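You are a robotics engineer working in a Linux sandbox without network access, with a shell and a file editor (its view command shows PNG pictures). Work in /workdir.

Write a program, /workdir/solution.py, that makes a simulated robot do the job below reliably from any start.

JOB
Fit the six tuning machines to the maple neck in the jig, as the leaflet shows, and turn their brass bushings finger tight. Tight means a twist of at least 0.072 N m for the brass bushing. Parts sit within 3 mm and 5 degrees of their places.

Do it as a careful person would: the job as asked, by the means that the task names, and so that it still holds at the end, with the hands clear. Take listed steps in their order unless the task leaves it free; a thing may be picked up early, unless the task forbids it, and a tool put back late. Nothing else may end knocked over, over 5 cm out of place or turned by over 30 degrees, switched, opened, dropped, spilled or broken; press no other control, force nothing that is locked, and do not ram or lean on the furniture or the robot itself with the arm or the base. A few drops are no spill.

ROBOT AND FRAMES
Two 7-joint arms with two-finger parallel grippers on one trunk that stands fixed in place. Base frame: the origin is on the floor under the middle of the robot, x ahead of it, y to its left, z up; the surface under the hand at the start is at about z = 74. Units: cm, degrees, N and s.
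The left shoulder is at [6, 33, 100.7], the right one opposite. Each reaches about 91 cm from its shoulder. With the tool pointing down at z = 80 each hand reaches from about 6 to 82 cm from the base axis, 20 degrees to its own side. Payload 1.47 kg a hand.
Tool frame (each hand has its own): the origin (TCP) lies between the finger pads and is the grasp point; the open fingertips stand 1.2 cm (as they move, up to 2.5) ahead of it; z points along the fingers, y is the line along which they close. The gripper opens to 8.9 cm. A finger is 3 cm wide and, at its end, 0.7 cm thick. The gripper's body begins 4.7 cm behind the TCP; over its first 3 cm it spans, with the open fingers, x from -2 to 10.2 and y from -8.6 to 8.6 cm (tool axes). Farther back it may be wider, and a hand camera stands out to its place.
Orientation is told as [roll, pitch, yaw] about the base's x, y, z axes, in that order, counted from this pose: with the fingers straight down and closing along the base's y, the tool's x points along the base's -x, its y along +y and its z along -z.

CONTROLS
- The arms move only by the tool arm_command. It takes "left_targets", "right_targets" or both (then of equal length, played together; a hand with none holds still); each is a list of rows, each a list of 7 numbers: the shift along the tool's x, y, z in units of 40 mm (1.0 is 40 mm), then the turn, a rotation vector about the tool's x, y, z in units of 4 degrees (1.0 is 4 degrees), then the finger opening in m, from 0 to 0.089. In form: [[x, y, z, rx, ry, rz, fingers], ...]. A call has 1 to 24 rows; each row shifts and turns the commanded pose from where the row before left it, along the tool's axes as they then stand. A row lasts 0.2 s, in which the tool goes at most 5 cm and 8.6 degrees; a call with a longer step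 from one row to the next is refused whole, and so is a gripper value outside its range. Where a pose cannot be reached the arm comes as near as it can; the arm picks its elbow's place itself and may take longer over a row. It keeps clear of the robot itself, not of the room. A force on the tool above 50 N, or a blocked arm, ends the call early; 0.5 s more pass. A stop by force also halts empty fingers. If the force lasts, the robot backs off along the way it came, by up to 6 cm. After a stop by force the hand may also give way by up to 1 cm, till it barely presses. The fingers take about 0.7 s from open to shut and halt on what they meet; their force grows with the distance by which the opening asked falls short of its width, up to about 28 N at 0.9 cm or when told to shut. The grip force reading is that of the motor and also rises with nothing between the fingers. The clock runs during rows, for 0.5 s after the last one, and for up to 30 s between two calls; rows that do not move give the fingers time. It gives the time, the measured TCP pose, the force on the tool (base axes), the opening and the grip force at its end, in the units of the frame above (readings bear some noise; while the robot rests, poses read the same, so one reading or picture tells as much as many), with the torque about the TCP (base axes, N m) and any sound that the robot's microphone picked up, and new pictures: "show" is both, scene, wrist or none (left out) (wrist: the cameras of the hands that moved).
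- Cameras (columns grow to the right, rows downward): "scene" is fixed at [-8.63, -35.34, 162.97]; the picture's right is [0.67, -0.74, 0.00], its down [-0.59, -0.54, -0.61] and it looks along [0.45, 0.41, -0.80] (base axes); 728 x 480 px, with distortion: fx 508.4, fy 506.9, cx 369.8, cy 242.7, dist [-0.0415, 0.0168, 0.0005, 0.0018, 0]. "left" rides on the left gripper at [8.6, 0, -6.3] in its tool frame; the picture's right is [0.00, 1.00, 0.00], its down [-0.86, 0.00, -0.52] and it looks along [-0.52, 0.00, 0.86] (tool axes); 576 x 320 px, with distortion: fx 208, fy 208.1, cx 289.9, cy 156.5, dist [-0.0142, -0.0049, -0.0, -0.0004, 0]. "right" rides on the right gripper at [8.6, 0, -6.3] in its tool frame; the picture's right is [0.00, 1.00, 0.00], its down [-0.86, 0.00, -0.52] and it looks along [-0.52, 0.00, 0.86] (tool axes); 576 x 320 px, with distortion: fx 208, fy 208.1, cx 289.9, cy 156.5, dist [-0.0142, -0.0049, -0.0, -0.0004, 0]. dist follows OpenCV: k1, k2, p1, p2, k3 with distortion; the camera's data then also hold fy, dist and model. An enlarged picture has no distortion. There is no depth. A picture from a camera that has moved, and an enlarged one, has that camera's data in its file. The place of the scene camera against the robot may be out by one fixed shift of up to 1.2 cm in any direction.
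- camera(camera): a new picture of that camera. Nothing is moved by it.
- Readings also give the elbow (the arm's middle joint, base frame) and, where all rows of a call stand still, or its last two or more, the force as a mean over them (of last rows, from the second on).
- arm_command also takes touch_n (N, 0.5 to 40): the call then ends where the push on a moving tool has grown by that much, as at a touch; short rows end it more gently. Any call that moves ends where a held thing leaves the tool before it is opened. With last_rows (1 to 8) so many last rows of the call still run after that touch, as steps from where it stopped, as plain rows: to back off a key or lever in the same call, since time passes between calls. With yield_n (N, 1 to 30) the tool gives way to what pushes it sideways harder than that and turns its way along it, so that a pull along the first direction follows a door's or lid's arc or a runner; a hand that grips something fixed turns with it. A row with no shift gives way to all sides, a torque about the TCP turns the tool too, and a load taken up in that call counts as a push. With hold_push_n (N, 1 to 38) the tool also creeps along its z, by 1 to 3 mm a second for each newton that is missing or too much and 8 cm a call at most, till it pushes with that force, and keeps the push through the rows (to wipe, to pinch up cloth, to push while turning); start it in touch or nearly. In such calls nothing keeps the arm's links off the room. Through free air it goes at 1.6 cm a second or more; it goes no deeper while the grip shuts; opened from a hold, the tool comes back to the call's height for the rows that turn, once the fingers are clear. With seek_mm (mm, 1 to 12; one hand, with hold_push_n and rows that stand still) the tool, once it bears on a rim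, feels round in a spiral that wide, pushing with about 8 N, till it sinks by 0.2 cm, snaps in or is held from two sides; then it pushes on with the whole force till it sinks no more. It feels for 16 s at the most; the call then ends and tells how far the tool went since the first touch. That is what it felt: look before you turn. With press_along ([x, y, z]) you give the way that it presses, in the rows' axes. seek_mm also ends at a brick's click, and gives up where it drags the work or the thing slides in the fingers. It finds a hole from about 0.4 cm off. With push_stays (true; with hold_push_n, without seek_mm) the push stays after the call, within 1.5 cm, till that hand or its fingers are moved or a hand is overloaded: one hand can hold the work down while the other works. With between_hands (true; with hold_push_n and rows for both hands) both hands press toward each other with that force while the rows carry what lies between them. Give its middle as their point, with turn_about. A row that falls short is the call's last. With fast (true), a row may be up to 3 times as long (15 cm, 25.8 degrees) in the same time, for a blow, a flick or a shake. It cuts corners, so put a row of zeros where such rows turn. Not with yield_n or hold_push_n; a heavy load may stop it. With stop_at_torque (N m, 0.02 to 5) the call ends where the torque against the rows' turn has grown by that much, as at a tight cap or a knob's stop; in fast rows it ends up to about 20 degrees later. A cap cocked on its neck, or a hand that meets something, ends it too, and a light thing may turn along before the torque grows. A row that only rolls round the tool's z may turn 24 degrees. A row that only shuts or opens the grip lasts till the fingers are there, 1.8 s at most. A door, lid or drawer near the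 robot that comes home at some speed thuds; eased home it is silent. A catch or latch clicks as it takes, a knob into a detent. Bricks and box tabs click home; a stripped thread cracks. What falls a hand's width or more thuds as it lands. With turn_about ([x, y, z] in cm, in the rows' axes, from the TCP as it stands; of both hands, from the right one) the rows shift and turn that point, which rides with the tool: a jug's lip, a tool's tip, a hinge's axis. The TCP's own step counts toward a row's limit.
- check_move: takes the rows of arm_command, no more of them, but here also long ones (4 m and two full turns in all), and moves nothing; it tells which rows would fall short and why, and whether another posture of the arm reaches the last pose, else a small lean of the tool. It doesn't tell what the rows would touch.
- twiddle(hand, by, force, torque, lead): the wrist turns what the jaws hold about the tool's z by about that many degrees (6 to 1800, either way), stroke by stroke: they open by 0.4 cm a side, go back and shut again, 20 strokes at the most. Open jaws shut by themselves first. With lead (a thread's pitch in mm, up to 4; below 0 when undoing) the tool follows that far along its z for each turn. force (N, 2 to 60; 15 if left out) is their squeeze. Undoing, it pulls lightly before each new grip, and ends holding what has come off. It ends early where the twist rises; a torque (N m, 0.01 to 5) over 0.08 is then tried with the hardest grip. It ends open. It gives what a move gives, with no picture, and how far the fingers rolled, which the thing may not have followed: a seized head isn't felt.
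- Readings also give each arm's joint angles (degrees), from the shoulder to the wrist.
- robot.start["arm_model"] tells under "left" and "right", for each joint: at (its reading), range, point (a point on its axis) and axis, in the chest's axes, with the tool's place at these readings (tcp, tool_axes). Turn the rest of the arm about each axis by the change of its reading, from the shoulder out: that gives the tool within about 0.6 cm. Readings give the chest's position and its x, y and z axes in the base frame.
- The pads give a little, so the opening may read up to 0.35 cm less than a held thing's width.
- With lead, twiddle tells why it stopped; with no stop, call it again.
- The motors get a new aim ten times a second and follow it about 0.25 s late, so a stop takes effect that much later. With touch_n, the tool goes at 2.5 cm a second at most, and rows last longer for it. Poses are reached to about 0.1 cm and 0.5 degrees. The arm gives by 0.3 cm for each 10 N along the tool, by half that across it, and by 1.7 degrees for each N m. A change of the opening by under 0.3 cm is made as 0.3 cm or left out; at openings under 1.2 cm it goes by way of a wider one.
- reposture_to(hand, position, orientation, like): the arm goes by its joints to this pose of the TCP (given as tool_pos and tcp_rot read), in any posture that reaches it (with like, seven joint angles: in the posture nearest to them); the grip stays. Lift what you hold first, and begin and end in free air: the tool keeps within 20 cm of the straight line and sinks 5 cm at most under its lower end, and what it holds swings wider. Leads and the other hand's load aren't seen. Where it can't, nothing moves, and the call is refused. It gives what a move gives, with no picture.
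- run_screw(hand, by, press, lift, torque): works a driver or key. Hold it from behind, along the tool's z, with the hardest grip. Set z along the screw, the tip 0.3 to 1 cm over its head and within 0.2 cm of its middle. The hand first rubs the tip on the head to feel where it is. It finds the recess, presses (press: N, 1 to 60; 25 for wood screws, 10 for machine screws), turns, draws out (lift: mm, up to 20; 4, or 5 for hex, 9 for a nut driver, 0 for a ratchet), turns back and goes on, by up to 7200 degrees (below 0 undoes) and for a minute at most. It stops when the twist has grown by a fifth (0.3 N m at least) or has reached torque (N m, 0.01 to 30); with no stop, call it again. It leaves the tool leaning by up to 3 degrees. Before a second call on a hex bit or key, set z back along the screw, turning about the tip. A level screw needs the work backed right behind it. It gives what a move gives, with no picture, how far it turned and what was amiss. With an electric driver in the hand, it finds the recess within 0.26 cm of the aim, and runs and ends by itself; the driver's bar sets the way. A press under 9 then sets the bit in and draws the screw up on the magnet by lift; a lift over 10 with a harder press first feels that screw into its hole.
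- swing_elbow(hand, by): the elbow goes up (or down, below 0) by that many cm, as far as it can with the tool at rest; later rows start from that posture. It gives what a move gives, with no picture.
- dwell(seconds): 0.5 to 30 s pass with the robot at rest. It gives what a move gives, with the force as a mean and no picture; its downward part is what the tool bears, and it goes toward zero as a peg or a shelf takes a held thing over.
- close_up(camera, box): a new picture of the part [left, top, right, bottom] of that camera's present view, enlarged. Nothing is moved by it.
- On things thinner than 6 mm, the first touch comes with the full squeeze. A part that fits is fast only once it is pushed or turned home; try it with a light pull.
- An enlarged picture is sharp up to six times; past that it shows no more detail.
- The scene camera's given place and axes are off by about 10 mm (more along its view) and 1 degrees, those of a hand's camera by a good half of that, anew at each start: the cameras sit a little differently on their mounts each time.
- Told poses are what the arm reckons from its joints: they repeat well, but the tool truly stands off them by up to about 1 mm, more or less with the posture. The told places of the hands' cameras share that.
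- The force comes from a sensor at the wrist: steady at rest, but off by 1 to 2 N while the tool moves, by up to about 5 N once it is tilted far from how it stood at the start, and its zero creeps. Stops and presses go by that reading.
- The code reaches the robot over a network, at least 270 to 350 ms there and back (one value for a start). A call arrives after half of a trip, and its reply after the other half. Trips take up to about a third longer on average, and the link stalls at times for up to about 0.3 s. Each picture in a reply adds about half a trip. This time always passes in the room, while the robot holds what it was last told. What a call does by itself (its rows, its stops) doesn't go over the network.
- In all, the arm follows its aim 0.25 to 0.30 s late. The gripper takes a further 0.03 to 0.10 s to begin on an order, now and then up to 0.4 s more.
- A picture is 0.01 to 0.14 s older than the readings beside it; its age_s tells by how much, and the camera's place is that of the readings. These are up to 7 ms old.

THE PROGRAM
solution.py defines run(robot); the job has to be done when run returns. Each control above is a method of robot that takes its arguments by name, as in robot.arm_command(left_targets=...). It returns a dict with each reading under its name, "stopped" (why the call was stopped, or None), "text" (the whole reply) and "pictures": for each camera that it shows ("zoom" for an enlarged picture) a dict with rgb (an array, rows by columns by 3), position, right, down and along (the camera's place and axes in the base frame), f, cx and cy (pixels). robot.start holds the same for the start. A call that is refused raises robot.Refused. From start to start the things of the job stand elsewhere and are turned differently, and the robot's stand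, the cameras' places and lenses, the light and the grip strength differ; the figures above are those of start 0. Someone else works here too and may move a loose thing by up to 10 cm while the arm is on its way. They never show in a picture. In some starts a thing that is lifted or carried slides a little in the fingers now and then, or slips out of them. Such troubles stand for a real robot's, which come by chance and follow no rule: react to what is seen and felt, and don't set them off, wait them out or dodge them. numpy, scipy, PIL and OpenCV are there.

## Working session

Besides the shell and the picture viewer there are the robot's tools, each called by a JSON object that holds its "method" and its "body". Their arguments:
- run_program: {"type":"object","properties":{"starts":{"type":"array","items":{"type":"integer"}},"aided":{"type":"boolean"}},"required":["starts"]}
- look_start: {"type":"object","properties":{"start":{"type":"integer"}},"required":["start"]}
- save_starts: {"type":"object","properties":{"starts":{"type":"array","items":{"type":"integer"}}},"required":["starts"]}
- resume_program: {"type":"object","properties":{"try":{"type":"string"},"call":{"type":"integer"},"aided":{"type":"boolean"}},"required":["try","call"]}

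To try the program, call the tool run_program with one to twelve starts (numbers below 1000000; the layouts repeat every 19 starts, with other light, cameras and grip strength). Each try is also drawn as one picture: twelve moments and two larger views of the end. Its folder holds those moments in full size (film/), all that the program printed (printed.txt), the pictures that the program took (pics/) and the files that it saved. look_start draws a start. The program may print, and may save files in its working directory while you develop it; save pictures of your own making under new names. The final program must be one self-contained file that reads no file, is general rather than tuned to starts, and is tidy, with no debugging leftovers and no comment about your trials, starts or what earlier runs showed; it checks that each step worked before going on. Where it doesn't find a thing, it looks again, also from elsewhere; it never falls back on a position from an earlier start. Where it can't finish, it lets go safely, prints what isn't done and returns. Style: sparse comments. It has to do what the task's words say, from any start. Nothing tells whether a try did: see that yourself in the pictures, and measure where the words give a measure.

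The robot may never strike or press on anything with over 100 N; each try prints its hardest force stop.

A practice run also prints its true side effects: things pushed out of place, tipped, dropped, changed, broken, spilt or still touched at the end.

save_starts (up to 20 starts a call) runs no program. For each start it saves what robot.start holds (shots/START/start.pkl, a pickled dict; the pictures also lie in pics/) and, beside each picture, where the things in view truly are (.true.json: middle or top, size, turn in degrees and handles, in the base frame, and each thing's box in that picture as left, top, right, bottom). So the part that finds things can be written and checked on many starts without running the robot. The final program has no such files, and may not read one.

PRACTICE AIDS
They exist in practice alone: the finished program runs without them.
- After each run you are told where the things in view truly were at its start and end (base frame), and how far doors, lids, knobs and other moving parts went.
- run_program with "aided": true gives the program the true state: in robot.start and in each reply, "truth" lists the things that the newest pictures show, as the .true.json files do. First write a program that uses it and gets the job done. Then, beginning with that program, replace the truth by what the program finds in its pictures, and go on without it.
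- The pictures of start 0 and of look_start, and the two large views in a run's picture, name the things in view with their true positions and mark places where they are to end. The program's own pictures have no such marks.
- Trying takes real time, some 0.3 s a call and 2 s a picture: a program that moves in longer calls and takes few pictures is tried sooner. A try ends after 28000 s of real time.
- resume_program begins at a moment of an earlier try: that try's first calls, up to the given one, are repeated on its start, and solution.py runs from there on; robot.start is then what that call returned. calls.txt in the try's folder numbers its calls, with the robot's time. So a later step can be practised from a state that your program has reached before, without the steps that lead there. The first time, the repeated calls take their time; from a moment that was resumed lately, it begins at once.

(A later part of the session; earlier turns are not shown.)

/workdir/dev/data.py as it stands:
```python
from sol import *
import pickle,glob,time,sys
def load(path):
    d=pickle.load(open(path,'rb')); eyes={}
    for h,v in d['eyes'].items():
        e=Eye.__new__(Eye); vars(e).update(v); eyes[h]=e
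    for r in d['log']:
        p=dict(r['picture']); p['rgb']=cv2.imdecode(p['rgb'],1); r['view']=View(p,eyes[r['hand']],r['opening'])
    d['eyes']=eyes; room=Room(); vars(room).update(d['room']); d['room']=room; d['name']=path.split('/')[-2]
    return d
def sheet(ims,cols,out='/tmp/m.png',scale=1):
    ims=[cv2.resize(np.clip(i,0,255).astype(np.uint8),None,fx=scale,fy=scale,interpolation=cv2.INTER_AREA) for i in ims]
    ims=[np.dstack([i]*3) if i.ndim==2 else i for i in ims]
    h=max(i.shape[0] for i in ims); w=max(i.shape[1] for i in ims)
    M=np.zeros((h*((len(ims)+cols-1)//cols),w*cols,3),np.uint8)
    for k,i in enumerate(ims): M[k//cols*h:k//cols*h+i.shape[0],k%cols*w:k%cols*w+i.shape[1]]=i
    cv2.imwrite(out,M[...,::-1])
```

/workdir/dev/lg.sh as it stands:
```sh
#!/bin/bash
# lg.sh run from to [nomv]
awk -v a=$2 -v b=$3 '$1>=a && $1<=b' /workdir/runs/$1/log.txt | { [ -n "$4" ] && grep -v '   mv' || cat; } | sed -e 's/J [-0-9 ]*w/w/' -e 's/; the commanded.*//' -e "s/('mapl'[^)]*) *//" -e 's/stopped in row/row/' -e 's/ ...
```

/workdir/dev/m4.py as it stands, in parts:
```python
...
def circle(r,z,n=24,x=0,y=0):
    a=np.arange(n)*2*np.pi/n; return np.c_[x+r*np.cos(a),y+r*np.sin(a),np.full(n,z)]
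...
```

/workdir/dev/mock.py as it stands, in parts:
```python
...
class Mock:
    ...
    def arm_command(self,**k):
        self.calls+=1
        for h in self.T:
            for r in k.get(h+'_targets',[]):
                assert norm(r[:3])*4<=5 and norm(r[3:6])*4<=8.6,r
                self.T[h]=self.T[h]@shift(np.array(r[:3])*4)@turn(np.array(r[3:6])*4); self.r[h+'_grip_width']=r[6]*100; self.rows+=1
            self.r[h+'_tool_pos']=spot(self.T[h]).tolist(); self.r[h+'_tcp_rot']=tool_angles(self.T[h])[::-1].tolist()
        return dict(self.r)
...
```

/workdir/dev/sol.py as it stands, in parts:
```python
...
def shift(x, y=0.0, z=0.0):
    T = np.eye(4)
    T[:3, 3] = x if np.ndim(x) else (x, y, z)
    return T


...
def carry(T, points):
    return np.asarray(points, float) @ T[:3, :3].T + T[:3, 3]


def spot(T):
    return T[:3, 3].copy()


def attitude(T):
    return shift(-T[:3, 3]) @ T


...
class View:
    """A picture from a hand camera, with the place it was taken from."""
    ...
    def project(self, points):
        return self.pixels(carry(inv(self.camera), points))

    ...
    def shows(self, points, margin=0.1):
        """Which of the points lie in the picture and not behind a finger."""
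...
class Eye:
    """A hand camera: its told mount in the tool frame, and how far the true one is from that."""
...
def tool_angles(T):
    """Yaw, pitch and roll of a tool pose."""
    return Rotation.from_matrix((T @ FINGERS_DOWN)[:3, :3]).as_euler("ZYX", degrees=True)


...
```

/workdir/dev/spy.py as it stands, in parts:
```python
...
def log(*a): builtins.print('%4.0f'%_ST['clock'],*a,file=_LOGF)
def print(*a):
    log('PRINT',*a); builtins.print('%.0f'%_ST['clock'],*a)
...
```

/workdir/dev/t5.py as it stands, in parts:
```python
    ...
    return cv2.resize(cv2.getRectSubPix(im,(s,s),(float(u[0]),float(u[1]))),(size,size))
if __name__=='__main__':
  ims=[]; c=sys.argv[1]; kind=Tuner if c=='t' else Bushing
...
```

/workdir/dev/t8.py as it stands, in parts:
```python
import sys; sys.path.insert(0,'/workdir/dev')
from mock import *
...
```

```bash
cd /workdir && dev/lg.sh 018_start3 575 640
```

```text
 578 mv r [ 27.19 -45.11 104.99] [-90. -0.1 0.1] u120 w 8.0 F [0.1, -0.2, 0.6] M [0.04, 0.02, 0.0] miss [ 0.19 -0.11 -0.01] 
 582 mv l [50.9 1.58 79.85] [27.2 0. 0.2] u-118 w 2.28 F [-0.5, 0.2, 0.5] M [-0.04, -0.08, -0.02] miss [-0.01 -0.01 -0.22] 
 582 pic 90 pick
 582 fit pick [90] 1.00 [50.99 1.62 74.17] y164.5 t0.0 d [ 0.08 0.04 -0. ] [ 0. -0. 2.2]
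 584 mv l [50.91 1.68 79.27] [29.3 -0.1 0. ] u-116 w 2.28 F [-0.6, 0.0, 0.0] M [0.01, -0.09, 0.0] miss [-0.08 0.06 -0.1 ] 
 586 mv l [50.92 1.66 77.04] [29.3 -0.1 0. ] u-116 w 2.28 F [-0.6, 0.2, 0.0] M [-0.03, -0.09, 0.0] miss [-0.07 0.04 -0.03] 
 587 mv l [50.93 1.65 77.06] [29.9 -0.1 0. ] u-115 w 2.28 F [-0.6, 0.0, 0.1] M [0.01, -0.09, -0.01] miss [-0.06 0.03 -0.01] 
 588 mv l [51.02 1.58 77.05] [29.8 -0.1 0. ] u-115 w 1.44 F [-0.6, 0.0, 0.0] M [0.02, -0.08, -0.01] miss [ 0.06 -0.06 -0.01] 
 589 mv l [50.97 1.67 80.03] [29.9 0. 0. ] u-115 w 1.44 F [-0.6, 0.1, 0.4] M [-0.01, -0.08, 0.0] miss [-0.02 0.06 -0.03] 
 592 mv l [65.81 6.99 84.8 ] [45.3 0.1 -0.2] u-111 w 1.44 F [-0.8, 0.0, -0.1] M [0.03, -0.11, 0.0] miss [ 0.08 -0.01 -0.04] 
 592 truth ('bras', [65.7, 6.9, 82.5], 23.0, 1)
 592 pic 91 start_bushing
 592 fit gauge [91] 1.00 [65.86 6.93 81.9 ] y176.5 t0.3 d [-0.09 -0.01 0. ] [ 0.1 -0.2 3.5]
 592 fit start_bushing [91] 0.72 [65.73 6.91 77.76] y0.1 t0.0 d [ 0.01 -0.08 0. ] [0. 0. 0.]
 593 mv l [65.61 6.8 83.63] [48.9 0.2 0.2] u-107 w 1.44 F [-0.7, 0.1, 0.1] M [-0.02, -0.09, 0.0] miss [-0.07 -0.06 0.04] 
 594 mv l [65.76 6.86 83.5 ] [48.9 0.2 0.3] u-108 w 1.44 F [-0.4, 0.1, 0.0] M [-0.01, -0.06, 0.0] miss [ 0.08 0. -0.09] 
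 595 mv l [65.62 6.8 83.58] [48.8 0.2 0.3] u-108 w 1.44 F [-0.6, 0.2, -0.1] M [-0.01, -0.07, 0.01] miss [-0.06 -0.06 -0.01] 
 597 mv l [65.69 6.82 83.28] [48.9 0.2 0.3] u-108 w 1.44 F [-0.8, 0.1, 0.4] M [0.01, -0.1, -0.01] miss [ 0.01 -0.04 1.79] ["row 6 (left hand): the force on the tool changed by as much as was
 599 mv l [65.57 6.88 84.83] [48.8 0.2 -0.2] u-108 w 1.44 F [-0.6, 0.2, 0.1] M [-0.02, -0.08, 0.0] miss [-0.11 0.02 -0.01] 
 599 truth ('bras', [65.5, 6.8, 82.5], 26.0, 1)
 599 pic 92 start_bushing
 599 fit gauge [92] 1.00 [65.68 6.82 81.95] y177.4 t0.3 d [0.01 0. 0. ] [0. 0.1 2.7]
 599 fit start_bushing [92] 0.71 [65.76 6.94 77.76] y0.1 t0.0 d [0.03 0.02 0. ] [0. 0. 0.]
 600 mv l [65.76 6.91 83.65] [51.4 0.1 -0.3] u-105 w 1.44 F [-0.6, 0.2, 0.2] M [-0.01, -0.1, -0.01] miss [0.04 0.03 0.06] 
 601 mv l [65.67 6.82 83.6 ] [51.3 -0.4 0.3] u-105 w 1.44 F [-0.5, 0.2, -0.1] M [-0.02, -0.07, 0.01] miss [-0.05 -0.06 0.01] 
 602 mv l [65.72 6.92 83.6 ] [51.4 0.2 0.3] u-105 w 1.44 F [-0.6, 0.1, 0.0] M [-0.01, -0.08, 0.0] miss [0. 0.04 0.01] 
 604 mv l [65.74 7. 83.16] [51.3 0.2 0.3] u-105 w 1.44 F [-0.6, 0.6, 0.1] M [-0.01, -0.07, -0.01] miss [0.02 0.12 1.67] ["row 6 (left hand): the force on the tool changed by as much as was a
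 606 mv l [65.71 6.77 84.86] [51.8 0.1 -0.2] u-105 w 1.44 F [-0.6, 0.0, -0.2] M [0.0, -0.09, 0.0] miss [-0.01 -0.11 0.02] 
 606 truth ('bras', [65.6, 6.7, 82.5], 29.0, 1)
 606 pic 93 start_bushing
 606 fit gauge [93] 1.00 [65.8 6.73 81.94] y179.4 t0.3 d [-0. 0. 0.] [-0. -0. 1.]
 606 fit start_bushing [93] 0.74 [65.78 6.93 77.76] y0.1 t0.0 d [ 0.02 -0. 0. ] [-0. 0. -0.]
 608 mv l [65.7 6.82 83.57] [52.6 -0.1 0.2] u-104 w 1.44 F [-0.6, 0.2, -0.1] M [-0.02, -0.09, -0.01] miss [-0.04 -0.05 -0.02] 
 609 mv l [65.68 6.82 83.56] [52.6 -0.1 0.2] u-104 w 1.44 F [-0.5, 0.2, 0.0] M [-0.02, -0.08, -0.01] miss [-0.06 -0.05 -0.03] 
 610 mv l [65.84 6.87 83.53] [52.6 -0.1 0.2] u-104 w 1.44 F [-0.6, 0.1, 0.0] M [-0.01, -0.09, -0.01] miss [ 0.1 -0. -0.06] 
 612 mv l [65.87 6.86 83.29] [52.6 -0.1 0.2] u-104 w 1.44 F [-0.7, 0.2, 0.6] M [-0.01, -0.11, -0.01] miss [ 0.13 -0.01 1.8 ] ["row 5 (left hand): the force on the tool changed by as much as 
 613 mv l [65.66 6.83 84.87] [52.6 -0.1 0.2] u-104 w 1.44 F [-0.7, 0.0, -0.1] M [0.01, -0.1, -0.01] miss [-0.08 -0.04 0.03] 
 613 PRINT the bushing does not go over the post; trying again
 614 mv l [65.66 6.85 85.47] [52.6 -0.1 0.2] u-104 w 1.44 F [-0.6, 0.0, -0.1] M [0.01, -0.09, 0.0] miss [ 0. 0.02 -0.03] 
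 619 mv l [51.08 -4.35 78.99] [-159.8 0.2 0.2] u60 w 1.44 F [-0.7, 0.0, 0.1] M [0.0, -0.09, 0.0] miss [-0.06 -0.04 -0.05] 
 623 mv l [51.13 -4.4 77.03] [-159.8 0.2 0.2] u60 w 1.44 F [-0.6, 0.0, 0.6] M [0.02, -0.1, 0.0] miss [-0.01 -0.09 0.24] ["row 12 (left hand): the force on the tool changed by as much as was 
 624 mv l [51.13 -4.4 77.02] [-159.8 0.2 0.2] u60 w 2.36 F [-0.7, 0.0, 0.3] M [0.02, -0.1, 0.0] miss [ 0. 0. -0.01] 
 626 mv l [51.11 -4.26 80.98] [-159.3 0.2 0.2] u60 w 2.36 F [-0.8, 0.3, 0.1] M [-0.03, -0.1, 0.0] miss [-0.02 0.14 -0.05] 
 627 mv l [51.09 -4.33 81.04] [-159.3 0.2 0.2] u60 w 2.36 F [-0.6, 0.1, 0.3] M [-0.01, -0.09, 0.0] miss [-0.03 -0. 0.04] 
 628 mv l [51.12 -4.36 85.52] [-159.3 0.2 0.2] u60 w 2.36 F [-0.7, -0.1, 0.1] M [0.02, -0.12, 0.0] miss [ 0.03 -0.03 0.02] 
 628 STEP fit_bushing (0,) call 327 real 699
 632 mv l [ 27.11 45.04 104.96] [90.1 0.1 0.2] u-120 w 2.36 F [-0.5, -0.1, 0.3] M [0.02, -0.07, 0.01] miss [ 0.11 0.04 -0.04] 
 636 mv r [49.62 -4.15 84.71] [-17.7 0. 0. ] u129 w 8.0 F [-0.2, -0.3, 0.7] M [0.06, -0.03, 0.0] miss [ 0.05 -0.08 -0.06] 
 636 pic 94 inspect
 640 mv r [51.22 -2.91 84.71] [-97.4 0.2 0.1] u49 w 8.0 F [0.2, -0.4, 0.5] M [0.06, 0.03, 0.0] miss [ 0.06 -0.01 -0.06] 
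 640 pic 95 inspect
 640 identify bushing [94, 95] 0.99 [51.28 -4.35 74.18] y147.3 t0.6 foot 74.18
```

```bash
cd /workdir && cat > dev/show.py <<'E'
import sys; sys.path.insert(0,'/workdir/dev')
from data import *
def read(run):
    f=open(f'/workdir/runs/{run}/pics.pkl','rb'); P={}; F=[]
    while True:
        try: d=pickle.load(f)
        except EOFError: break
        if 'fit' in d: F.append(d)
        else:
            e=Eye.__new__(Eye); vars(e).update(d['eye']); p=dict(d['picture']); p['rgb']=cv2.imdecode(p['rgb'],1)
            d['view']=View(p,e,d['opening']); P[d['n']]=d
    return P,F
def drawn(P,F,n,up=1.5,marks=True):
    v=P[n]['view']; im=cv2.resize(v.rgb,None,fx=up,fy=up,interpolation=cv2.INTER_CUBIC).clip(0,255).astype(np.uint8)
    cols=[(0,255,0),(0,255,255),(255,0,255),(255,255,0)]
    for c,f in enumerate([f for f in F if n in f['views']] if marks else []):
        k=f['views'].index(n); old=v.eye.error,v.told; v.eye.error,v.told=f['errors'][k],f['told'][k]
        pts=carry(f['P'],f['marks'][k][:,:3]); pts=pts[v.shows(pts)]
        for u in v.project(pts): cv2.circle(im,tuple(np.round((u+0.5)*up-0.5).astype(int)),1,cols[c%4],-1)
        v.eye.error,v.told=old
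    cv2.putText(im,str(n),(5,20),0,0.6,(255,255,255),2)
    return im
if __name__=='__main__':
    P,F=read(sys.argv[1]); ns=[int(a) for a in sys.argv[2].split(',')]; up=float(sys.argv[3]) if len(sys.argv)>3 else 1.3
    sheet([drawn(P,F,abs(n),up,n>0) for n in ns],int(sys.argv[4]) if len(sys.argv)>4 else 2)
E
cd dev && python3 show.py 018_start3 91,92,-92,93
```

```text
(no output)
```

View /tmp/m.png

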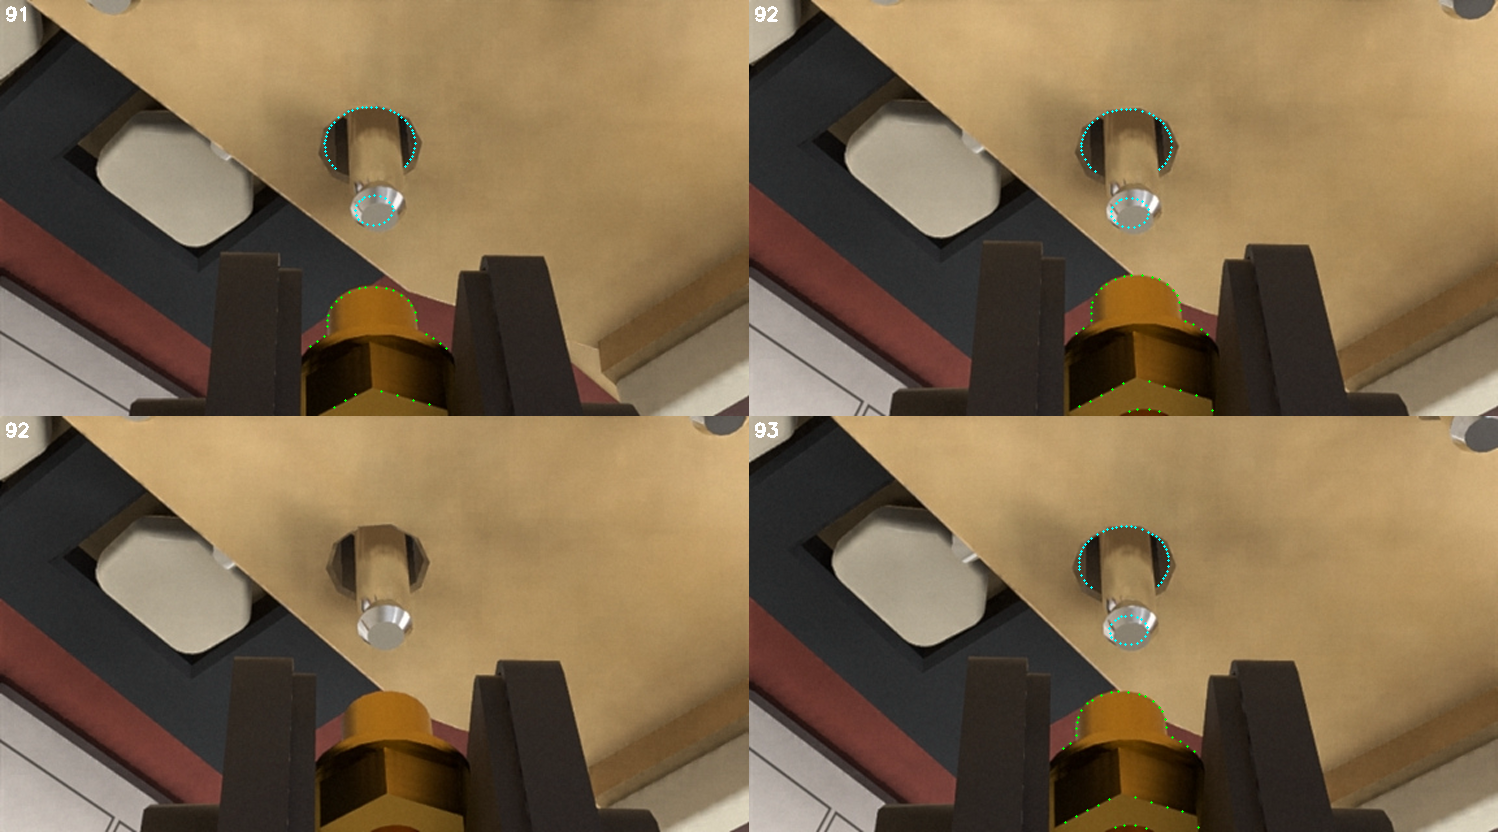

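```bash
cd /workdir/dev && python3 show.py 018_start0 48,49,-49,51
```

```text
(no output)
```

View /tmp/m.png

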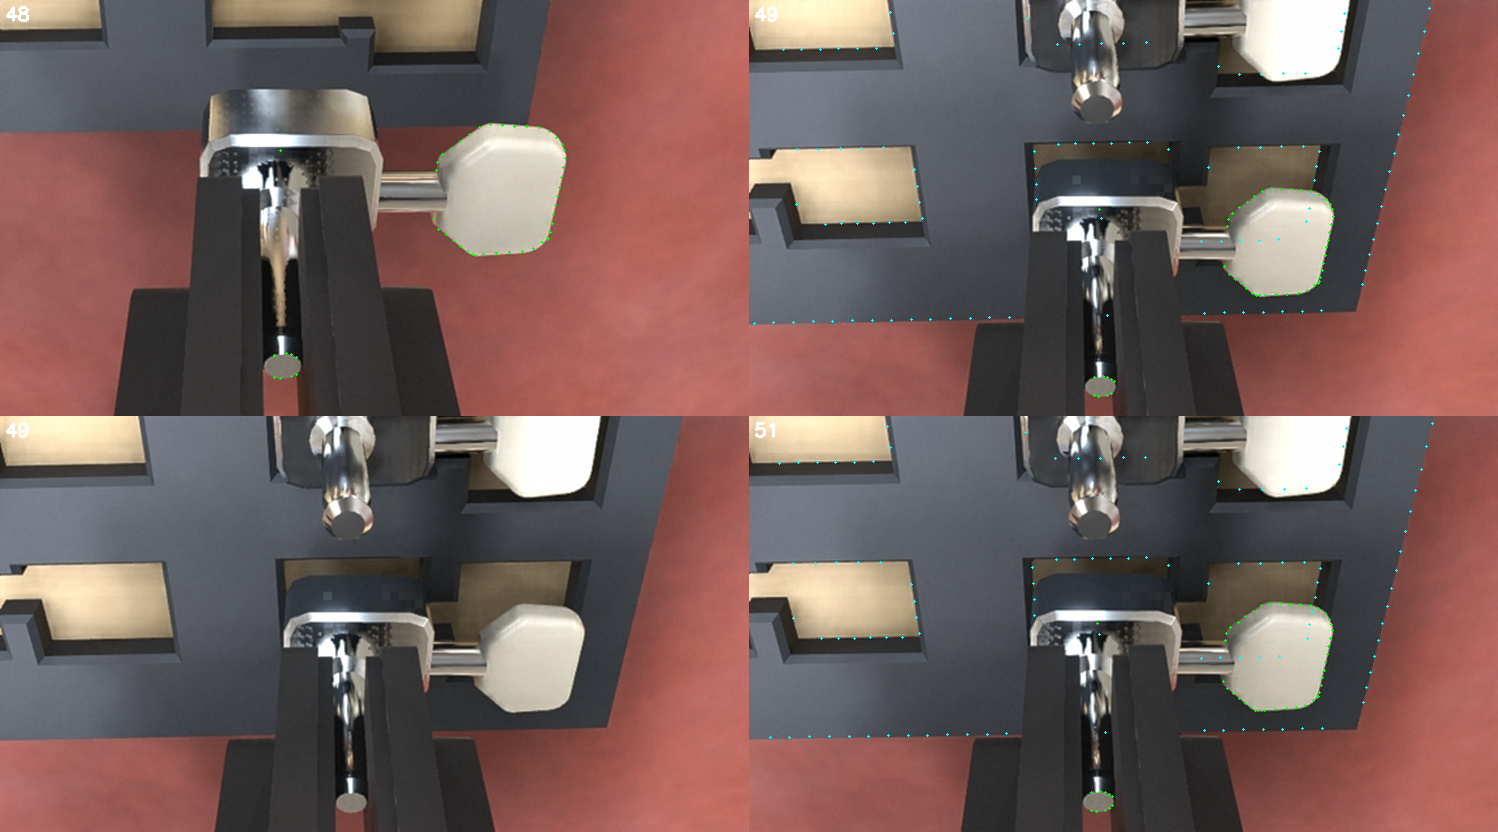

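```bash
cd /workdir && cp solution.py bak/solution_018.py; awk 'NR<4' runs/018_start0/calls.txt | cut -c1-200; grep -n -E ' 2(7[4-9]|8[0-2])\.[0-9]' runs/018_start0/calls.txt | cut -c1-160; echo; grep -E ' (59[3-9])\.[0-9]' runs/018_start3/calls.txt | cut -c1-160; ls runs/018_start0
```

```text
1 4.3 s arm_command
2 6.1 s reposture_to
3 8.3 s arm_command
156:156 274.4 s arm_command
157:157 274.7 s close_up
158:158 275.9 s arm_command
159:159 277.0 s arm_command
160:160 278.0 s arm_command
161:161 280.0 s arm_command
162:162 281.0 s arm_command
163:163 281.4 s close_up
164:164 282.6 s arm_command

304 593.2 s arm_command
305 594.3 s arm_command
306 595.4 s arm_command
307 597.4 s arm_command
308 598.7 s arm_command
309 599.0 s close_up
calls.txt
film
film.png
log.txt
pics
pics.pkl
printed.txt
solution.py
state_0.txt
state_105.txt
state_129.txt
state_142.txt
state_181.txt
state_204.txt
state_218.txt
state_222.txt
state_247.txt
state_282.txt
state_304.txt
state_325.txt
state_358.txt
state_460.txt
state_487.txt
state_549.txt
state_654.txt
state_663.txt
state_67.txt
state_699.txt
state_733.txt
state_767.txt
state_801.txt
state_837.txt
state_868.txt
state_903.txt
state_91.txt
```

```bash
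cd /workdir && cat > solution.py <<'E'
def show(r,h):
    print(r['clock'],r[h+'_tool_pos'],r[h+'_tcp_rot'],r[h+'_grip_width'],r[h+'_ft_force'],r['stopped'],[l for l in r['text'].split('\n') if not l.startswith(('left_','right_','chest','clock'))])
def run(robot):
    h='right' if robot.start.get('right_grip_width',9)<2 else 'left'
    show(robot.start,h)
    r=robot.arm_command(**{h+'_targets':[[0]*7]*2},hold_push_n=8,seek_mm=3); show(r,h)
    r=robot.dwell(seconds=0.5); show(r,h)
    r=robot.close_up(camera=h,box=[190,100,390,300])
    r=robot.arm_command(**{h+'_targets':[[0]*6+[0.02]]*2+[[0,0,-0.5,0,0,0,0.02]]*2}); show(r,h)
    r=robot.close_up(camera=h,box=[190,60,390,260])
E
```

```text
(no output)
```

{"method": "resume_program", "body": {"try": "018_start0", "call": 161}}

```text
start 0: the program ran to its end; ended at 302 s after 5 calls; force stops 0; side effects: none; picture: runs/019_start0/film.png
truly, at the start (base frame, cm): maple neck middle [30.7, 23.9, 75.4], turned -93.0 degrees; tuning machine middle [38.6, -10.4, 75.9], turned 80.0 degrees; tuning machine middle [23.8, -32.4, 75.9], turned 95.0 degrees; tuning machine middle [66.8, -18.4, 75.9], turned 140.0 degrees; tuning machine middle [54.3, -31.7, 75.9], turned -34.0 degrees; tuning machine middle [57.4, -8.9, 75.9], turned 169.0 degrees; tuning machine middle [50.5, -15.1, 75.9], turned 114.0 degrees; brass bushing middle [42.7, -33.1, 74.7], turned 171.0 degrees; brass bushing middle [41.7, -16.6, 74.7], turned -98.0 degrees; brass bushing middle [22.4, -4.9, 74.7], turned -60.0 degrees; brass bushing middle [42.1, -27.1, 74.7], turned 109.0 degrees; brass bushing middle [23.0, 13.6, 74.7], turned 94.0 degrees; brass bushing middle [42.1, -20.3, 74.7], turned -83.0 degrees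; leaflet middle [63.5, 23.2, 87.3], turned -88.0 degrees; small peg board middle [28.5, -16.0, 74.9], turned -90.0 degrees
truly, at the end (base frame, cm): maple neck middle [30.7, 23.9, 75.4], turned -93.0 degrees; tuning machine middle [47.1, 6.7, 78.3], turned -91.0 degrees; tuning machine middle [23.8, -32.4, 75.9], turned 95.0 degrees; tuning machine middle [66.8, -18.4, 75.9], turned 140.0 degrees; tuning machine middle [54.3, -31.7, 75.9], turned -34.0 degrees; tuning machine middle [47.1, 3.0, 78.3], turned -89.0 degrees; tuning machine middle [47.1, -0.8, 78.3], turned -88.0 degrees; brass bushing middle [42.7, -33.1, 74.7], turned 171.0 degrees; brass bushing middle [41.7, -16.6, 74.7], turned -98.0 degrees; brass bushing middle [22.4, -4.9, 74.7], turned -60.0 degrees; brass bushing middle [42.1, -27.1, 74.7], turned 109.0 degrees; brass bushing middle [23.0, 13.6, 74.7], turned 94.0 degrees; brass bushing middle [42.1, -20.3, 74.7], turned -83.0 degrees; small peg board middle [28.5, -16.0, 74.9], turned -90.0 degrees; leaflet middle [63.5, 23.2, 87.3], turned -88.0 degrees
280.0 [45.62, -0.64, 81.57] [0.0, 0.4, -90.6] 0.55 [-0.4, -1.0, 0.7] stopped in row 6 (right hand): the force on the tool changed by as much as was asked; the commanded pose now lies on the row's line, as far along as the tool got ["right joints allow a turn about the tool's z of: [230.0, -160.0]", "stopped in row 6 (right hand): the force on the tool changed by as much as was asked; the commanded pose now lies on the row's line, as far along as the tool got"]
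297.8 [45.64, -0.61, 80.99] [-0.2, 0.7, -91.8] 0.55 [-3.1, -0.3, 6.1] None ["right joints allow a turn about the tool's z of: [260.0, -160.0]", 'the right tool went since the first touch: [0.03, 0.0, -0.18]']
299.1 [45.64, -0.62, 80.98] [-0.2, 0.7, -91.8] 0.55 [-2.9, -0.3, 5.8] None []
301.4 [45.68, -0.9, 84.64] [-0.2, 0.7, -91.3] 2.0 [-0.4, -0.5, -0.2] None ["right joints allow a turn about the tool's z of: [230.0, -160.0]"]
```

```bash
cd /workdir && cat > solution.py <<'E'
def show(r,h):
    print(r['clock'],r[h+'_tool_pos'],r[h+'_tcp_rot'],r[h+'_grip_width'],r[h+'_ft_force'],[l[:90] for l in r['text'].split('\n') if not l.startswith(('left','right','chest','clock'))])
def run(robot):
    h='right' if robot.start.get('right_grip_width',9)<2 else 'left'
    show(robot.start,h); z=robot.start[h+'_tool_pos'][2]
    r=robot.arm_command(**{h+'_targets':[[0]*7]*5},hold_push_n=5); show(r,h)
    if r[h+'_tool_pos'][2]>z-0.4:
        r=robot.arm_command(**{h+'_targets':[[0]*7]*2},hold_push_n=5,seek_mm=3); show(r,h)
    r=robot.close_up(camera=h,box=[190,100,390,300])
    r=robot.arm_command(**{h+'_targets':[[0]*6+[0.023]]*2+[[0,0,-0.5,0,0,0,0.023]]*2}); show(r,h)
    r=robot.close_up(camera=h,box=[190,60,390,260])
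E
```

```text
(no output)
```

{"method": "resume_program", "body": {"try": "018_start3", "call": 307}}

```text
start 3: the program ran to its end; ended at 608 s after 5 calls; force stops 0; side effects: none; picture: runs/020_start3/film.png
truly, at the start (base frame, cm): maple neck middle [52.6, 40.3, 75.4], turned 85.0 degrees; tuning machine middle [66.5, -23.1, 75.9], turned -107.0 degrees; tuning machine middle [49.4, -32.0, 75.9], turned -119.0 degrees; tuning machine middle [76.4, -14.6, 75.9], turned 57.0 degrees; tuning machine middle [77.4, -31.1, 75.9], turned -115.0 degrees; tuning machine middle [63.4, -8.6, 75.9], turned 125.0 degrees; tuning machine middle [85.5, -11.0, 75.9], turned 93.0 degrees; brass bushing middle [50.8, 1.6, 74.7], turned 15.0 degrees; brass bushing middle [55.5, -23.0, 74.6], turned -14.0 degrees; brass bushing middle [42.9, -24.7, 74.7], turned 61.0 degrees; brass bushing middle [44.8, -5.9, 74.7], turned -124.0 degrees; brass bushing middle [57.8, -14.2, 74.7], turned 95.0 degrees; brass bushing middle [57.7, -18.3, 74.7], turned -127.0 degrees; small peg board middle [49.4, -16.5, 74.9], turned -86.0 degrees; leaflet middle [83.6, 16.1, 87.3], turned -87.0 degrees
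truly, at the end (base frame, cm): maple neck middle [63.6, 24.6, 79.0], turned -90.0 degrees; tuning machine middle [67.1, -0.9, 78.3], turned -89.0 degrees; tuning machine middle [59.9, -0.4, 78.3], turned 90.0 degrees; tuning machine middle [67.1, 2.9, 78.3], turned -89.0 degrees; tuning machine middle [59.9, 3.4, 78.3], turned 89.0 degrees; tuning machine middle [67.1, 6.7, 78.3], turned -89.0 degrees; tuning machine middle [59.9, 7.2, 78.3], turned 91.0 degrees; brass bushing middle [63.4, 4.3, 79.7], turned -107.0 degrees; brass bushing middle [55.5, -23.0, 74.6], turned -14.0 degrees; brass bushing middle [42.9, -24.7, 74.7], turned 61.0 degrees; brass bushing middle [44.8, -5.9, 74.7], turned -124.0 degrees; brass bushing middle [57.8, -14.2, 74.7], turned 95.0 degrees; brass bushing middle [57.7, -18.3, 74.7], turned -127.0 degrees; leaflet middle [83.6, 16.1, 87.3], turned -87.0 degrees; small peg board middle [49.4, -16.5, 74.9], turned -86.0 degrees
597.4 [65.7, 6.82, 83.3] [0.3, 0.2, 48.9] 1.44 [-0.8, 0.1, 0.4] ['stopped in row 6 (left hand): the force on the tool changed by as much as was asked; the c']
599.3 [65.78, 6.79, 83.28] [0.0, 0.1, 48.8] 1.44 [-1.3, 0.0, 5.1] []
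604.6 [65.31, 6.48, 82.43] [-0.2, 0.2, 48.8] 1.44 [-1.2, 0.0, 0.9] ['the left tool went since the first touch: [-0.45, -0.3, -0.85]', 'stopped in row 2 (left hand): it sank and bears again, or is held from two sides; the comm']
606.9 [65.29, 6.46, 86.43] [-0.2, 0.2, 48.8] 2.36 [-0.7, 0.2, 0.0] []
```

```bash
cd /workdir/dev && cat > t9.py <<'E'
from show import *
import re
np.set_printoptions(suppress=True,precision=2,linewidth=200)
for run in ('018_start3','018_start0'):
    P,F=read(run); last={}; out={'l':[],'r':[]}; h=None
    for l in open(f'/workdir/runs/{run}/log.txt'):
        m=re.match(r'\s*\d+\s+mv (\w) \[(.*?)\] \[(.*?)\].*miss \[(.*?)\]',l)
        if m: h=m[1]; last[h]=[np.array(m[k].split(),float) for k in (2,3,4)]
        m=re.match(r'\s*\d+\s+pic (\d+)',l)
        if m and h:
            v=P[int(m[1])]['view']; d=spot(v.tool)-last[h][0]
            if norm(d)<1: out[h].append(np.r_[d@v.tool[:3,:3], tool_angles(v.tool)-last[h][1],last[h][2]@v.tool[:3,:3]])
            if run=='018_start3' and 90<=int(m[1])<=93: print(m[1],spot(v.tool),last[h])
    for h in out:
        a=np.array(out[h]); print(run,h,len(a),a.mean(0),a.std(0))
    print([ (spot(P[n]['view'].eye.mount)) for n in (1,2)])
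    print({k:v for k,v in P[50]['picture'].items() if k!='rgb'})
E
python3 t9.py
```

```text
90 [50.85  1.54 79.88] [array([50.9 ,  1.58, 79.85]), array([27.2,  0. ,  0.2]), array([-0.01, -0.01, -0.22])]
91 [65.8   6.88 84.78] [array([65.81,  6.99, 84.8 ]), array([45.3,  0.1, -0.2]), array([ 0.08, -0.01, -0.04])]
92 [65.62  6.78 84.83] [array([65.57,  6.88, 84.83]), array([48.8,  0.2, -0.2]), array([-0.11,  0.02, -0.01])]
93 [65.75  6.68 84.82] [array([65.71,  6.77, 84.86]), array([51.8,  0.1, -0.2]), array([-0.01, -0.11,  0.02])]
018_start3 l 31 [ 0.08 -0.03  0.02  0.01  0.02  0.01  0.02  0.01  0.01] [0.06 0.07 0.03 0.08 0.08 0.09 0.06 0.05 0.1 ]
018_start3 r 102 [ 0.03  0.01 -0.    0.05  0.03  0.03  0.    0.01  0.01] [0.03 0.03 0.04 0.07 0.06 0.08 0.05 0.05 0.06]
[array([ 8.52, -0.01, -6.31]), array([ 8.6 , -0.  , -6.37])]
{'position': array([65.55, -9.26, 92.56]), 'right': array([-1.  ,  0.  , -0.01]), 'down': array([-0.01,  0.86,  0.52]), 'along': array([ 0.01,  0.52, -0.86]), 'f': 727.7, 'cx': 370.4, 'cy': 57.7, 'age_s': 0.083}
018_start0 l 13 [-0.03 -0.08  0.03 -0.05  0.11 -0.06 -0.01  0.01 -0.  ] [0.09 0.06 0.03 0.05 0.11 0.09 0.04 0.03 0.04]
018_start0 r 153 [-0.    0.01  0.   -2.31  0.01  0.08  0.   -0.   -0.  ] [ 0.03  0.03  0.03 29.01  0.08  0.1   0.05  0.04  0.05]
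[array([ 8.62,  0.1 , -6.29]), array([ 8.62,  0.  , -6.39])]
{'position': array([45.71,  7.95, 88.53]), 'right': array([ 1.  , -0.01,  0.  ]), 'down': array([-0.01, -0.86,  0.51]), 'along': array([-0.  , -0.51, -0.86]), 'f': 574.6, 'cx': 253.7, 'cy': 76.2, 'age_s': 0.032}
```

```bash
cd /workdir/dev && cat > t9.py <<'E'
from show import *
import re
np.set_printoptions(suppress=True,precision=3,linewidth=200)
for run in ('018_start3','018_start0','018_start8'):
    P,F=read(run); last={}; out={'l':[],'r':[]}; h=None
    for l in open(f'/workdir/runs/{run}/log.txt'):
        m=re.match(r'\s*\d+\s+mv (\w) \[(.*?)\] \[(.*?)\].*miss \[(.*?)\]',l)
        if m: h=m[1]; last[h]=[np.array(m[k].split(),float) for k in (2,3,4)]
        m=re.match(r'\s*\d+\s+pic (\d+)',l)
        if m and h:
            v=P[int(m[1])]['view']; T=shift(spot(v.told))@attitude(v.tool)@shift(-8.6,0,6.3); d=spot(T)-last[h][0]
            if norm(d)<1: out[h].append(np.r_[int(m[1]),d,last[h][2]+d, last[h][2]])
    for h in out:
        a=np.array(out[h]); print(run,h,len(a),a.mean(0)[1:],a.std(0)[1:])
        if run=='018_start3' and h=='l': print(a.round(2))
print({k:v for k,v in P[50]['picture'].items() if k!='rgb'})
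E
python3 t9.py; cat ../start0/pics/000_left.json
```

```text
018_start3 l 31 [ 0.077 -0.014 -0.012  0.078 -0.013 -0.019  0.     0.001 -0.008] [0.033 0.043 0.031 0.052 0.063 0.096 0.057 0.055 0.099]
[[  3.     0.06  -0.04   0.09   0.01  -0.01  -0.04  -0.05   0.03  -0.13]
 [  4.     0.09  -0.07  -0.04   0.1   -0.06   0.03   0.01   0.01   0.07]
 [  5.     0.05  -0.     0.01   0.05  -0.05   0.1    0.    -0.05   0.09]
 [  6.     0.06   0.01   0.01   0.11   0.09  -0.1    0.05   0.08  -0.11]
 [  7.     0.08   0.01   0.01   0.14   0.04   0.23   0.06   0.03   0.22]
 [  8.     0.09   0.02   0.01   0.09   0.01  -0.14  -0.    -0.01  -0.15]
 [  9.     0.07   0.01  -0.03   0.2    0.16  -0.23   0.13   0.15  -0.2 ]
 [ 27.     0.11   0.04  -0.03   0.19   0.07  -0.02   0.08   0.03   0.01]
 [ 28.     0.05  -0.05  -0.04   0.05  -0.04  -0.    -0.     0.01   0.04]
 [ 29.     0.08   0.01   0.04   0.07  -0.02  -0.04  -0.01  -0.03  -0.08]
 [ 30.     0.11  -0.08  -0.01   0.12  -0.01  -0.01   0.01   0.07   0.  ]
 [ 31.     0.1   -0.01  -0.01   0.11  -0.07   0.     0.01  -0.06   0.01]
 [ 32.     0.02   0.02  -0.03   0.04  -0.03  -0.18   0.02  -0.05  -0.15]
 [ 33.     0.08  -0.03  -0.04   0.11  -0.08  -0.     0.03  -0.05   0.04]
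 [ 34.     0.05  -0.05  -0.05   0.02   0.02  -0.07  -0.03   0.07  -0.02]
 [ 76.     0.05  -0.04  -0.02  -0.    -0.09  -0.01  -0.05  -0.05   0.01]
 [ 77.     0.03  -0.1    0.02   0.02  -0.07   0.14  -0.01   0.03   0.12]
 [ 78.     0.09   0.     0.02   0.05  -0.02   0.02  -0.04  -0.02   0.  ]
 [ 79.     0.11  -0.04  -0.02   0.11   0.05  -0.03  -0.     0.09  -0.01]
 [ 84.     0.09  -0.03  -0.02   0.08  -0.1   -0.03  -0.01  -0.07  -0.01]
 [ 86.     0.08  -0.04  -0.02   0.12  -0.08   0.01   0.04  -0.04   0.03]
 [ 90.     0.02  -0.01   0.04   0.01  -0.02  -0.18  -0.01  -0.01  -0.22]
 [ 91.     0.05  -0.05  -0.01   0.13  -0.06  -0.05   0.08  -0.01  -0.04]
 [ 92.     0.11  -0.04   0.01  -0.    -0.02   0.    -0.11   0.02  -0.01]
 [ 93.     0.09  -0.03  -0.03   0.08  -0.14  -0.01  -0.01  -0.11   0.02]
 [ 96.     0.08   0.02  -0.05   0.03   0.06  -0.12  -0.05   0.04  -0.07]
 [ 97.     0.19   0.14  -0.03   0.02   0.07   0.03  -0.17  -0.07   0.06]
 [ 98.     0.08  -0.04   0.01   0.08  -0.02   0.02  -0.     0.02   0.01]
 [ 99.     0.07  -0.02  -0.04   0.05  -0.05   0.16  -0.02  -0.03   0.2 ]
 [100.     0.05   0.02  -0.04   0.14   0.03  -0.06   0.09   0.01  -0.02]
 [101.     0.13   0.03  -0.03   0.1    0.02   0.02  -0.03  -0.01   0.05]]
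018_start3 r 102 [ 0.007  0.009  0.07   0.015  0.003  0.061  0.008 -0.006 -0.009] [0.029 0.035 0.04  0.052 0.053 0.059 0.048 0.053 0.065]
018_start0 l 13 [-0.017  0.097 -0.038 -0.01   0.102 -0.037  0.008  0.005  0.001] [0.029 0.035 0.021 0.034 0.046 0.041 0.039 0.037 0.043]
018_start0 r 153 [-0.002  0.002  0.085  0.001 -0.002  0.087  0.002 -0.004  0.002] [0.029 0.035 0.034 0.044 0.048 0.045 0.045 0.05  0.05 ]
018_start8 l 13 [-0.049  0.096 -0.009 -0.077  0.09  -0.029 -0.028 -0.006 -0.021] [0.013 0.037 0.024 0.035 0.044 0.041 0.042 0.039 0.051]
018_start8 r 143 [-0.017 -0.001  0.098 -0.017 -0.014  0.097 -0.001 -0.013 -0.001] [0.033 0.035 0.035 0.049 0.045 0.055 0.059 0.053 0.054]
{'position': array([72.21,  0.47, 88.53]), 'right': array([ 0.209, -0.978, -0.001]), 'down': array([-0.838, -0.18 ,  0.515]), 'along': array([-0.504, -0.107, -0.857]), 'f': 744.6, 'cx': 238.6, 'cy': 102.4, 'age_s': 0.023}
{"position": [34.67, 16.37, 108.47], "right": [0.0034, 1.0, -0.0003], "down": [0.8549, -0.0027, 0.5188], "along": [0.5188, -0.002, -0.8549], "f": 208.0, "cx": 289.9, "cy": 156.5, "fy": 208.1, "dist": [-0.0142, -0.0049, -0.0, -0.0004, 0], "model": "radial", "age_s": 0.049}
```

```bash
cd /workdir && cat > solution.py <<'E'
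import numpy as np
from scipy.spatial.transform import Rotation as Rot
np.set_printoptions(suppress=True,precision=2,linewidth=200)
def show(tag,r):
    p=np.array(r['right_tool_pos']); R=Rot.from_euler('xyz',r['right_tcp_rot'],degrees=True).as_matrix()@np.diag([-1,1,-1.])
    s=''
    for k,v in r.get('pictures',{}).items():
        if k in('right','zoom'): s='cam-bias %s'%(np.array(v['position'])-p-R@(8.6,0,-6.3))
    print(tag,r['clock'],p,r['right_tcp_rot'],s)
def run(robot):
    show('start',robot.start); Z=[0]*6+[0.02]
    def go(tag,rows,**k): show(tag,robot.arm_command(right_targets=rows,**k))
    def cam(): show('  cam',robot.close_up(camera='right',box=[200,100,300,160]))
    go('down',[[0,0,1,0,0,0,0.02]]*4); cam(); cam()
    for k in range(3): go('zero',[Z])
    cam()
    for k in range(3):
        go('+1',[[0,0,0.25,0,0,0,0.02]]); cam()
        go('-1',[[0,0,-0.25,0,0,0,0.02]]); show('  dwell',robot.dwell(seconds=0.5))
    for k in range(5): go('y.05',[[0,0.0125,0,0,0,0,0.02]])
    for k in range(3):
        go('+1 slow',[[0,0,0.05,0,0,0,0.02]]*5+[Z]*2)
        go('-1 slow',[[0,0,-0.05,0,0,0,0.02]]*5+[Z]*2)
    go('turn',[[0,0,0,0,0,5,0.02]]*6); cam()
E
```

```text
(no output)
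```

{"method": "resume_program", "body": {"try": "018_start0", "call": 1}}

```text
start 0: the program crashed; ended at 7 s after 2 calls; force stops 0; side effects: none; picture: runs/021_start0/film.png
truly, at the start (base frame, cm): maple neck middle [30.7, 23.9, 75.4], turned -93.0 degrees; tuning machine middle [38.6, -10.4, 75.9], turned 80.0 degrees; tuning machine middle [23.8, -32.4, 75.9], turned 95.0 degrees; tuning machine middle [66.8, -18.4, 75.9], turned 140.0 degrees; tuning machine middle [54.3, -31.7, 75.9], turned -34.0 degrees; tuning machine middle [57.4, -8.9, 75.9], turned 169.0 degrees; tuning machine middle [50.5, -15.1, 75.9], turned 114.0 degrees; brass bushing middle [42.7, -33.1, 74.7], turned 171.0 degrees; brass bushing middle [41.7, -16.6, 74.7], turned -98.0 degrees; brass bushing middle [22.4, -4.9, 74.7], turned -60.0 degrees; brass bushing middle [42.1, -27.1, 74.7], turned 109.0 degrees; brass bushing middle [23.0, 13.6, 74.7], turned 94.0 degrees; brass bushing middle [42.1, -20.3, 74.7], turned -83.0 degrees; leaflet middle [63.5, 23.2, 87.3], turned -88.0 degrees; small peg board middle [28.5, -16.0, 74.9], turned -90.0 degrees
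truly, at the end (base frame, cm): maple neck middle [30.7, 23.9, 75.4], turned -93.0 degrees; tuning machine middle [38.6, -10.4, 75.9], turned 80.0 degrees; tuning machine middle [23.8, -32.4, 75.9], turned 95.0 degrees; tuning machine middle [66.8, -18.4, 75.9], turned 140.0 degrees; tuning machine middle [54.3, -31.7, 75.9], turned -34.0 degrees; tuning machine middle [57.4, -8.9, 75.9], turned 169.0 degrees; tuning machine middle [50.5, -15.1, 75.9], turned 114.0 degrees; brass bushing middle [42.7, -33.1, 74.7], turned 171.0 degrees; brass bushing middle [41.7, -16.6, 74.7], turned -98.0 degrees; brass bushing middle [22.4, -4.9, 74.7], turned -60.0 degrees; brass bushing middle [42.1, -27.1, 74.7], turned 109.0 degrees; brass bushing middle [23.0, 13.6, 74.7], turned 94.0 degrees; brass bushing middle [42.1, -20.3, 74.7], turned -83.0 degrees; small peg board middle [28.5, -16.0, 74.9], turned -90.0 degrees; leaflet middle [63.5, 23.2, 87.3], turned -88.0 degrees
start 4.3 [ 34.02 -22.01 101.99] [0.1, -0.1, -48.7] 
down 5.9 [ 33.98 -22.03  86.01] [-0.4, 0.0, -48.5] 
Traceback (most recent call last):
  File "solution.py", line 14, in run
    go('down',[[0,0,1,0,0,0,0.02]]*4); cam(); cam()
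                                       ~~~^^
  File "solution.py", line 13, in cam
    def cam(): show('  cam',robot.close_up(camera='right',box=[200,100,300,160]))
               ~~~~^^^^^^^^^^^^^^^^^^^^^^^^^^^^^^^^^^^^^^^^^^^^^^^^^^^^^^^^^^^^^^
  File "solution.py", line 5, in show
    p=np.array(r['right_tool_pos']); R=Rot.from_euler('xyz',r['right_tcp_rot'],degrees=True).as_matrix()@np.diag([-1,1,-1.])
               ~^^^^^^^^^^^^^^^^^^
KeyError: 'right_tool_pos'
```

```bash
cd /workdir && python3 - <<'E'
s=open('solution.py').read()
s=s.replace("def show(tag,r):\n","L={}\ndef show(tag,r):\n    L.pop('pictures',0); L.update(r); r=L\n")
open('solution.py','w').write(s)
E
```

```text
(no output)
```

{"method": "resume_program", "body": {"try": "018_start0", "call": 1}}

```text
start 0: the program ran to its end; ended at 43 s after 32 calls; force stops 0; side effects: none; picture: runs/022_start0/film.png
truly, at the start (base frame, cm): maple neck middle [30.7, 23.9, 75.4], turned -93.0 degrees; tuning machine middle [38.6, -10.4, 75.9], turned 80.0 degrees; tuning machine middle [23.8, -32.4, 75.9], turned 95.0 degrees; tuning machine middle [66.8, -18.4, 75.9], turned 140.0 degrees; tuning machine middle [54.3, -31.7, 75.9], turned -34.0 degrees; tuning machine middle [57.4, -8.9, 75.9], turned 169.0 degrees; tuning machine middle [50.5, -15.1, 75.9], turned 114.0 degrees; brass bushing middle [42.7, -33.1, 74.7], turned 171.0 degrees; brass bushing middle [41.7, -16.6, 74.7], turned -98.0 degrees; brass bushing middle [22.4, -4.9, 74.7], turned -60.0 degrees; brass bushing middle [42.1, -27.1, 74.7], turned 109.0 degrees; brass bushing middle [23.0, 13.6, 74.7], turned 94.0 degrees; brass bushing middle [42.1, -20.3, 74.7], turned -83.0 degrees; leaflet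 middle [63.5, 23.2, 87.3], turned -88.0 degrees; small peg board middle [28.5, -16.0, 74.9], turned -90.0 degrees
truly, at the end (base frame, cm): maple neck middle [30.7, 23.9, 75.4], turned -93.0 degrees; tuning machine middle [38.6, -10.4, 75.9], turned 80.0 degrees; tuning machine middle [23.8, -32.4, 75.9], turned 95.0 degrees; tuning machine middle [66.8, -18.4, 75.9], turned 140.0 degrees; tuning machine middle [54.3, -31.7, 75.9], turned -34.0 degrees; tuning machine middle [57.4, -8.9, 75.9], turned 169.0 degrees; tuning machine middle [50.5, -15.1, 75.9], turned 114.0 degrees; brass bushing middle [42.7, -33.1, 74.7], turned 171.0 degrees; brass bushing middle [41.7, -16.6, 74.7], turned -98.0 degrees; brass bushing middle [22.4, -4.9, 74.7], turned -60.0 degrees; brass bushing middle [42.1, -27.1, 74.7], turned 109.0 degrees; brass bushing middle [23.0, 13.6, 74.7], turned 94.0 degrees; brass bushing middle [42.1, -20.3, 74.7], turned -83.0 degrees; small peg board middle [28.5, -16.0, 74.9], turned -90.0 degrees; leaflet middle [63.5, 23.2, 87.3], turned -88.0 degrees
start 4.3 [ 34.02 -22.01 101.99] [0.1, -0.1, -48.7] 
down 5.9 [ 33.98 -22.03  86.01] [-0.4, 0.0, -48.5] 
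  cam 5.9 [ 33.98 -22.03  86.01] [-0.4, 0.0, -48.5] cam-bias [-0.03  0.02  0.09]
  cam 5.9 [ 33.98 -22.03  86.01] [-0.4, 0.0, -48.5] cam-bias [-0.03  0.02  0.1 ]
zero 7.9 [ 33.99 -22.    86.03] [-0.2, 0.0, -48.5] 
zero 8.9 [ 33.99 -22.    86.03] [-0.2, 0.0, -48.5] 
zero 10.0 [ 33.99 -22.    86.03] [-0.2, 0.0, -48.5] 
  cam 10.0 [ 33.99 -22.    86.03] [-0.2, 0.0, -48.5] cam-bias [-0.02  0.    0.08]
+1 11.4 [ 34.01 -21.99  85.06] [-0.2, 0.0, -48.5] 
  cam 11.4 [ 34.01 -21.99  85.06] [-0.2, 0.0, -48.5] cam-bias [ 0.   -0.01  0.1 ]
-1 12.9 [ 33.97 -22.02  86.03] [-0.1, 0.0, -48.5] 
  dwell 14.2 [ 33.97 -22.02  86.02] [-0.2, 0.0, -48.5] 
+1 15.3 [ 34.02 -22.03  85.03] [-0.2, 0.0, -48.5] 
  cam 15.3 [ 34.02 -22.03  85.03] [-0.2, 0.0, -48.5] cam-bias [-0.03  0.01  0.09]
-1 16.7 [ 33.98 -22.02  85.98] [-0.2, 0.0, -48.5] 
  dwell 18.0 [ 33.99 -22.02  85.98] [-0.2, 0.0, -48.5] 
+1 19.1 [ 34.06 -22.01  85.02] [-0.2, 0.0, -48.5] 
  cam 19.1 [ 34.06 -22.01  85.02] [-0.2, 0.0, -48.5] cam-bias [-0.03  0.    0.1 ]
-1 20.6 [ 33.98 -22.02  86.04] [-0.1, 0.0, -48.5] 
  dwell 21.9 [ 33.99 -22.03  86.03] [-0.2, 0.0, -48.5] 
y.05 22.9 [ 34.06 -21.95  86.02] [-0.2, 0.0, -48.5] 
y.05 24.0 [ 34.06 -21.96  86.03] [-0.2, 0.0, -48.5] 
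y.05 25.0 [ 34.13 -21.89  86.02] [-0.2, 0.0, -48.5] 
y.05 26.0 [ 34.12 -21.89  86.02] [-0.2, 0.0, -48.5] 
y.05 27.0 [ 34.2  -21.82  86.04] [-0.2, 0.0, -48.5] 
+1 slow 29.3 [ 34.25 -21.85  84.99] [-0.2, 0.0, -48.5] 
-1 slow 31.6 [ 34.21 -21.84  85.99] [-0.2, 0.0, -48.5] 
+1 slow 33.8 [ 34.2  -21.83  84.95] [-0.2, 0.0, -48.5] 
-1 slow 36.0 [ 34.22 -21.81  86.02] [-0.2, 0.0, -48.5] 
+1 slow 38.3 [ 34.2  -21.82  84.93] [-0.2, 0.0, -48.5] 
-1 slow 40.5 [ 34.21 -21.85  86.01] [-0.2, 0.0, -48.5] 
turn 42.6 [ 34.19 -21.87  85.98] [-0.2, -0.1, -168.8] 
  cam 42.6 [ 34.19 -21.87  85.98] [-0.2, -0.1, -168.8] cam-bias [-0.04  0.05  0.1 ]
```

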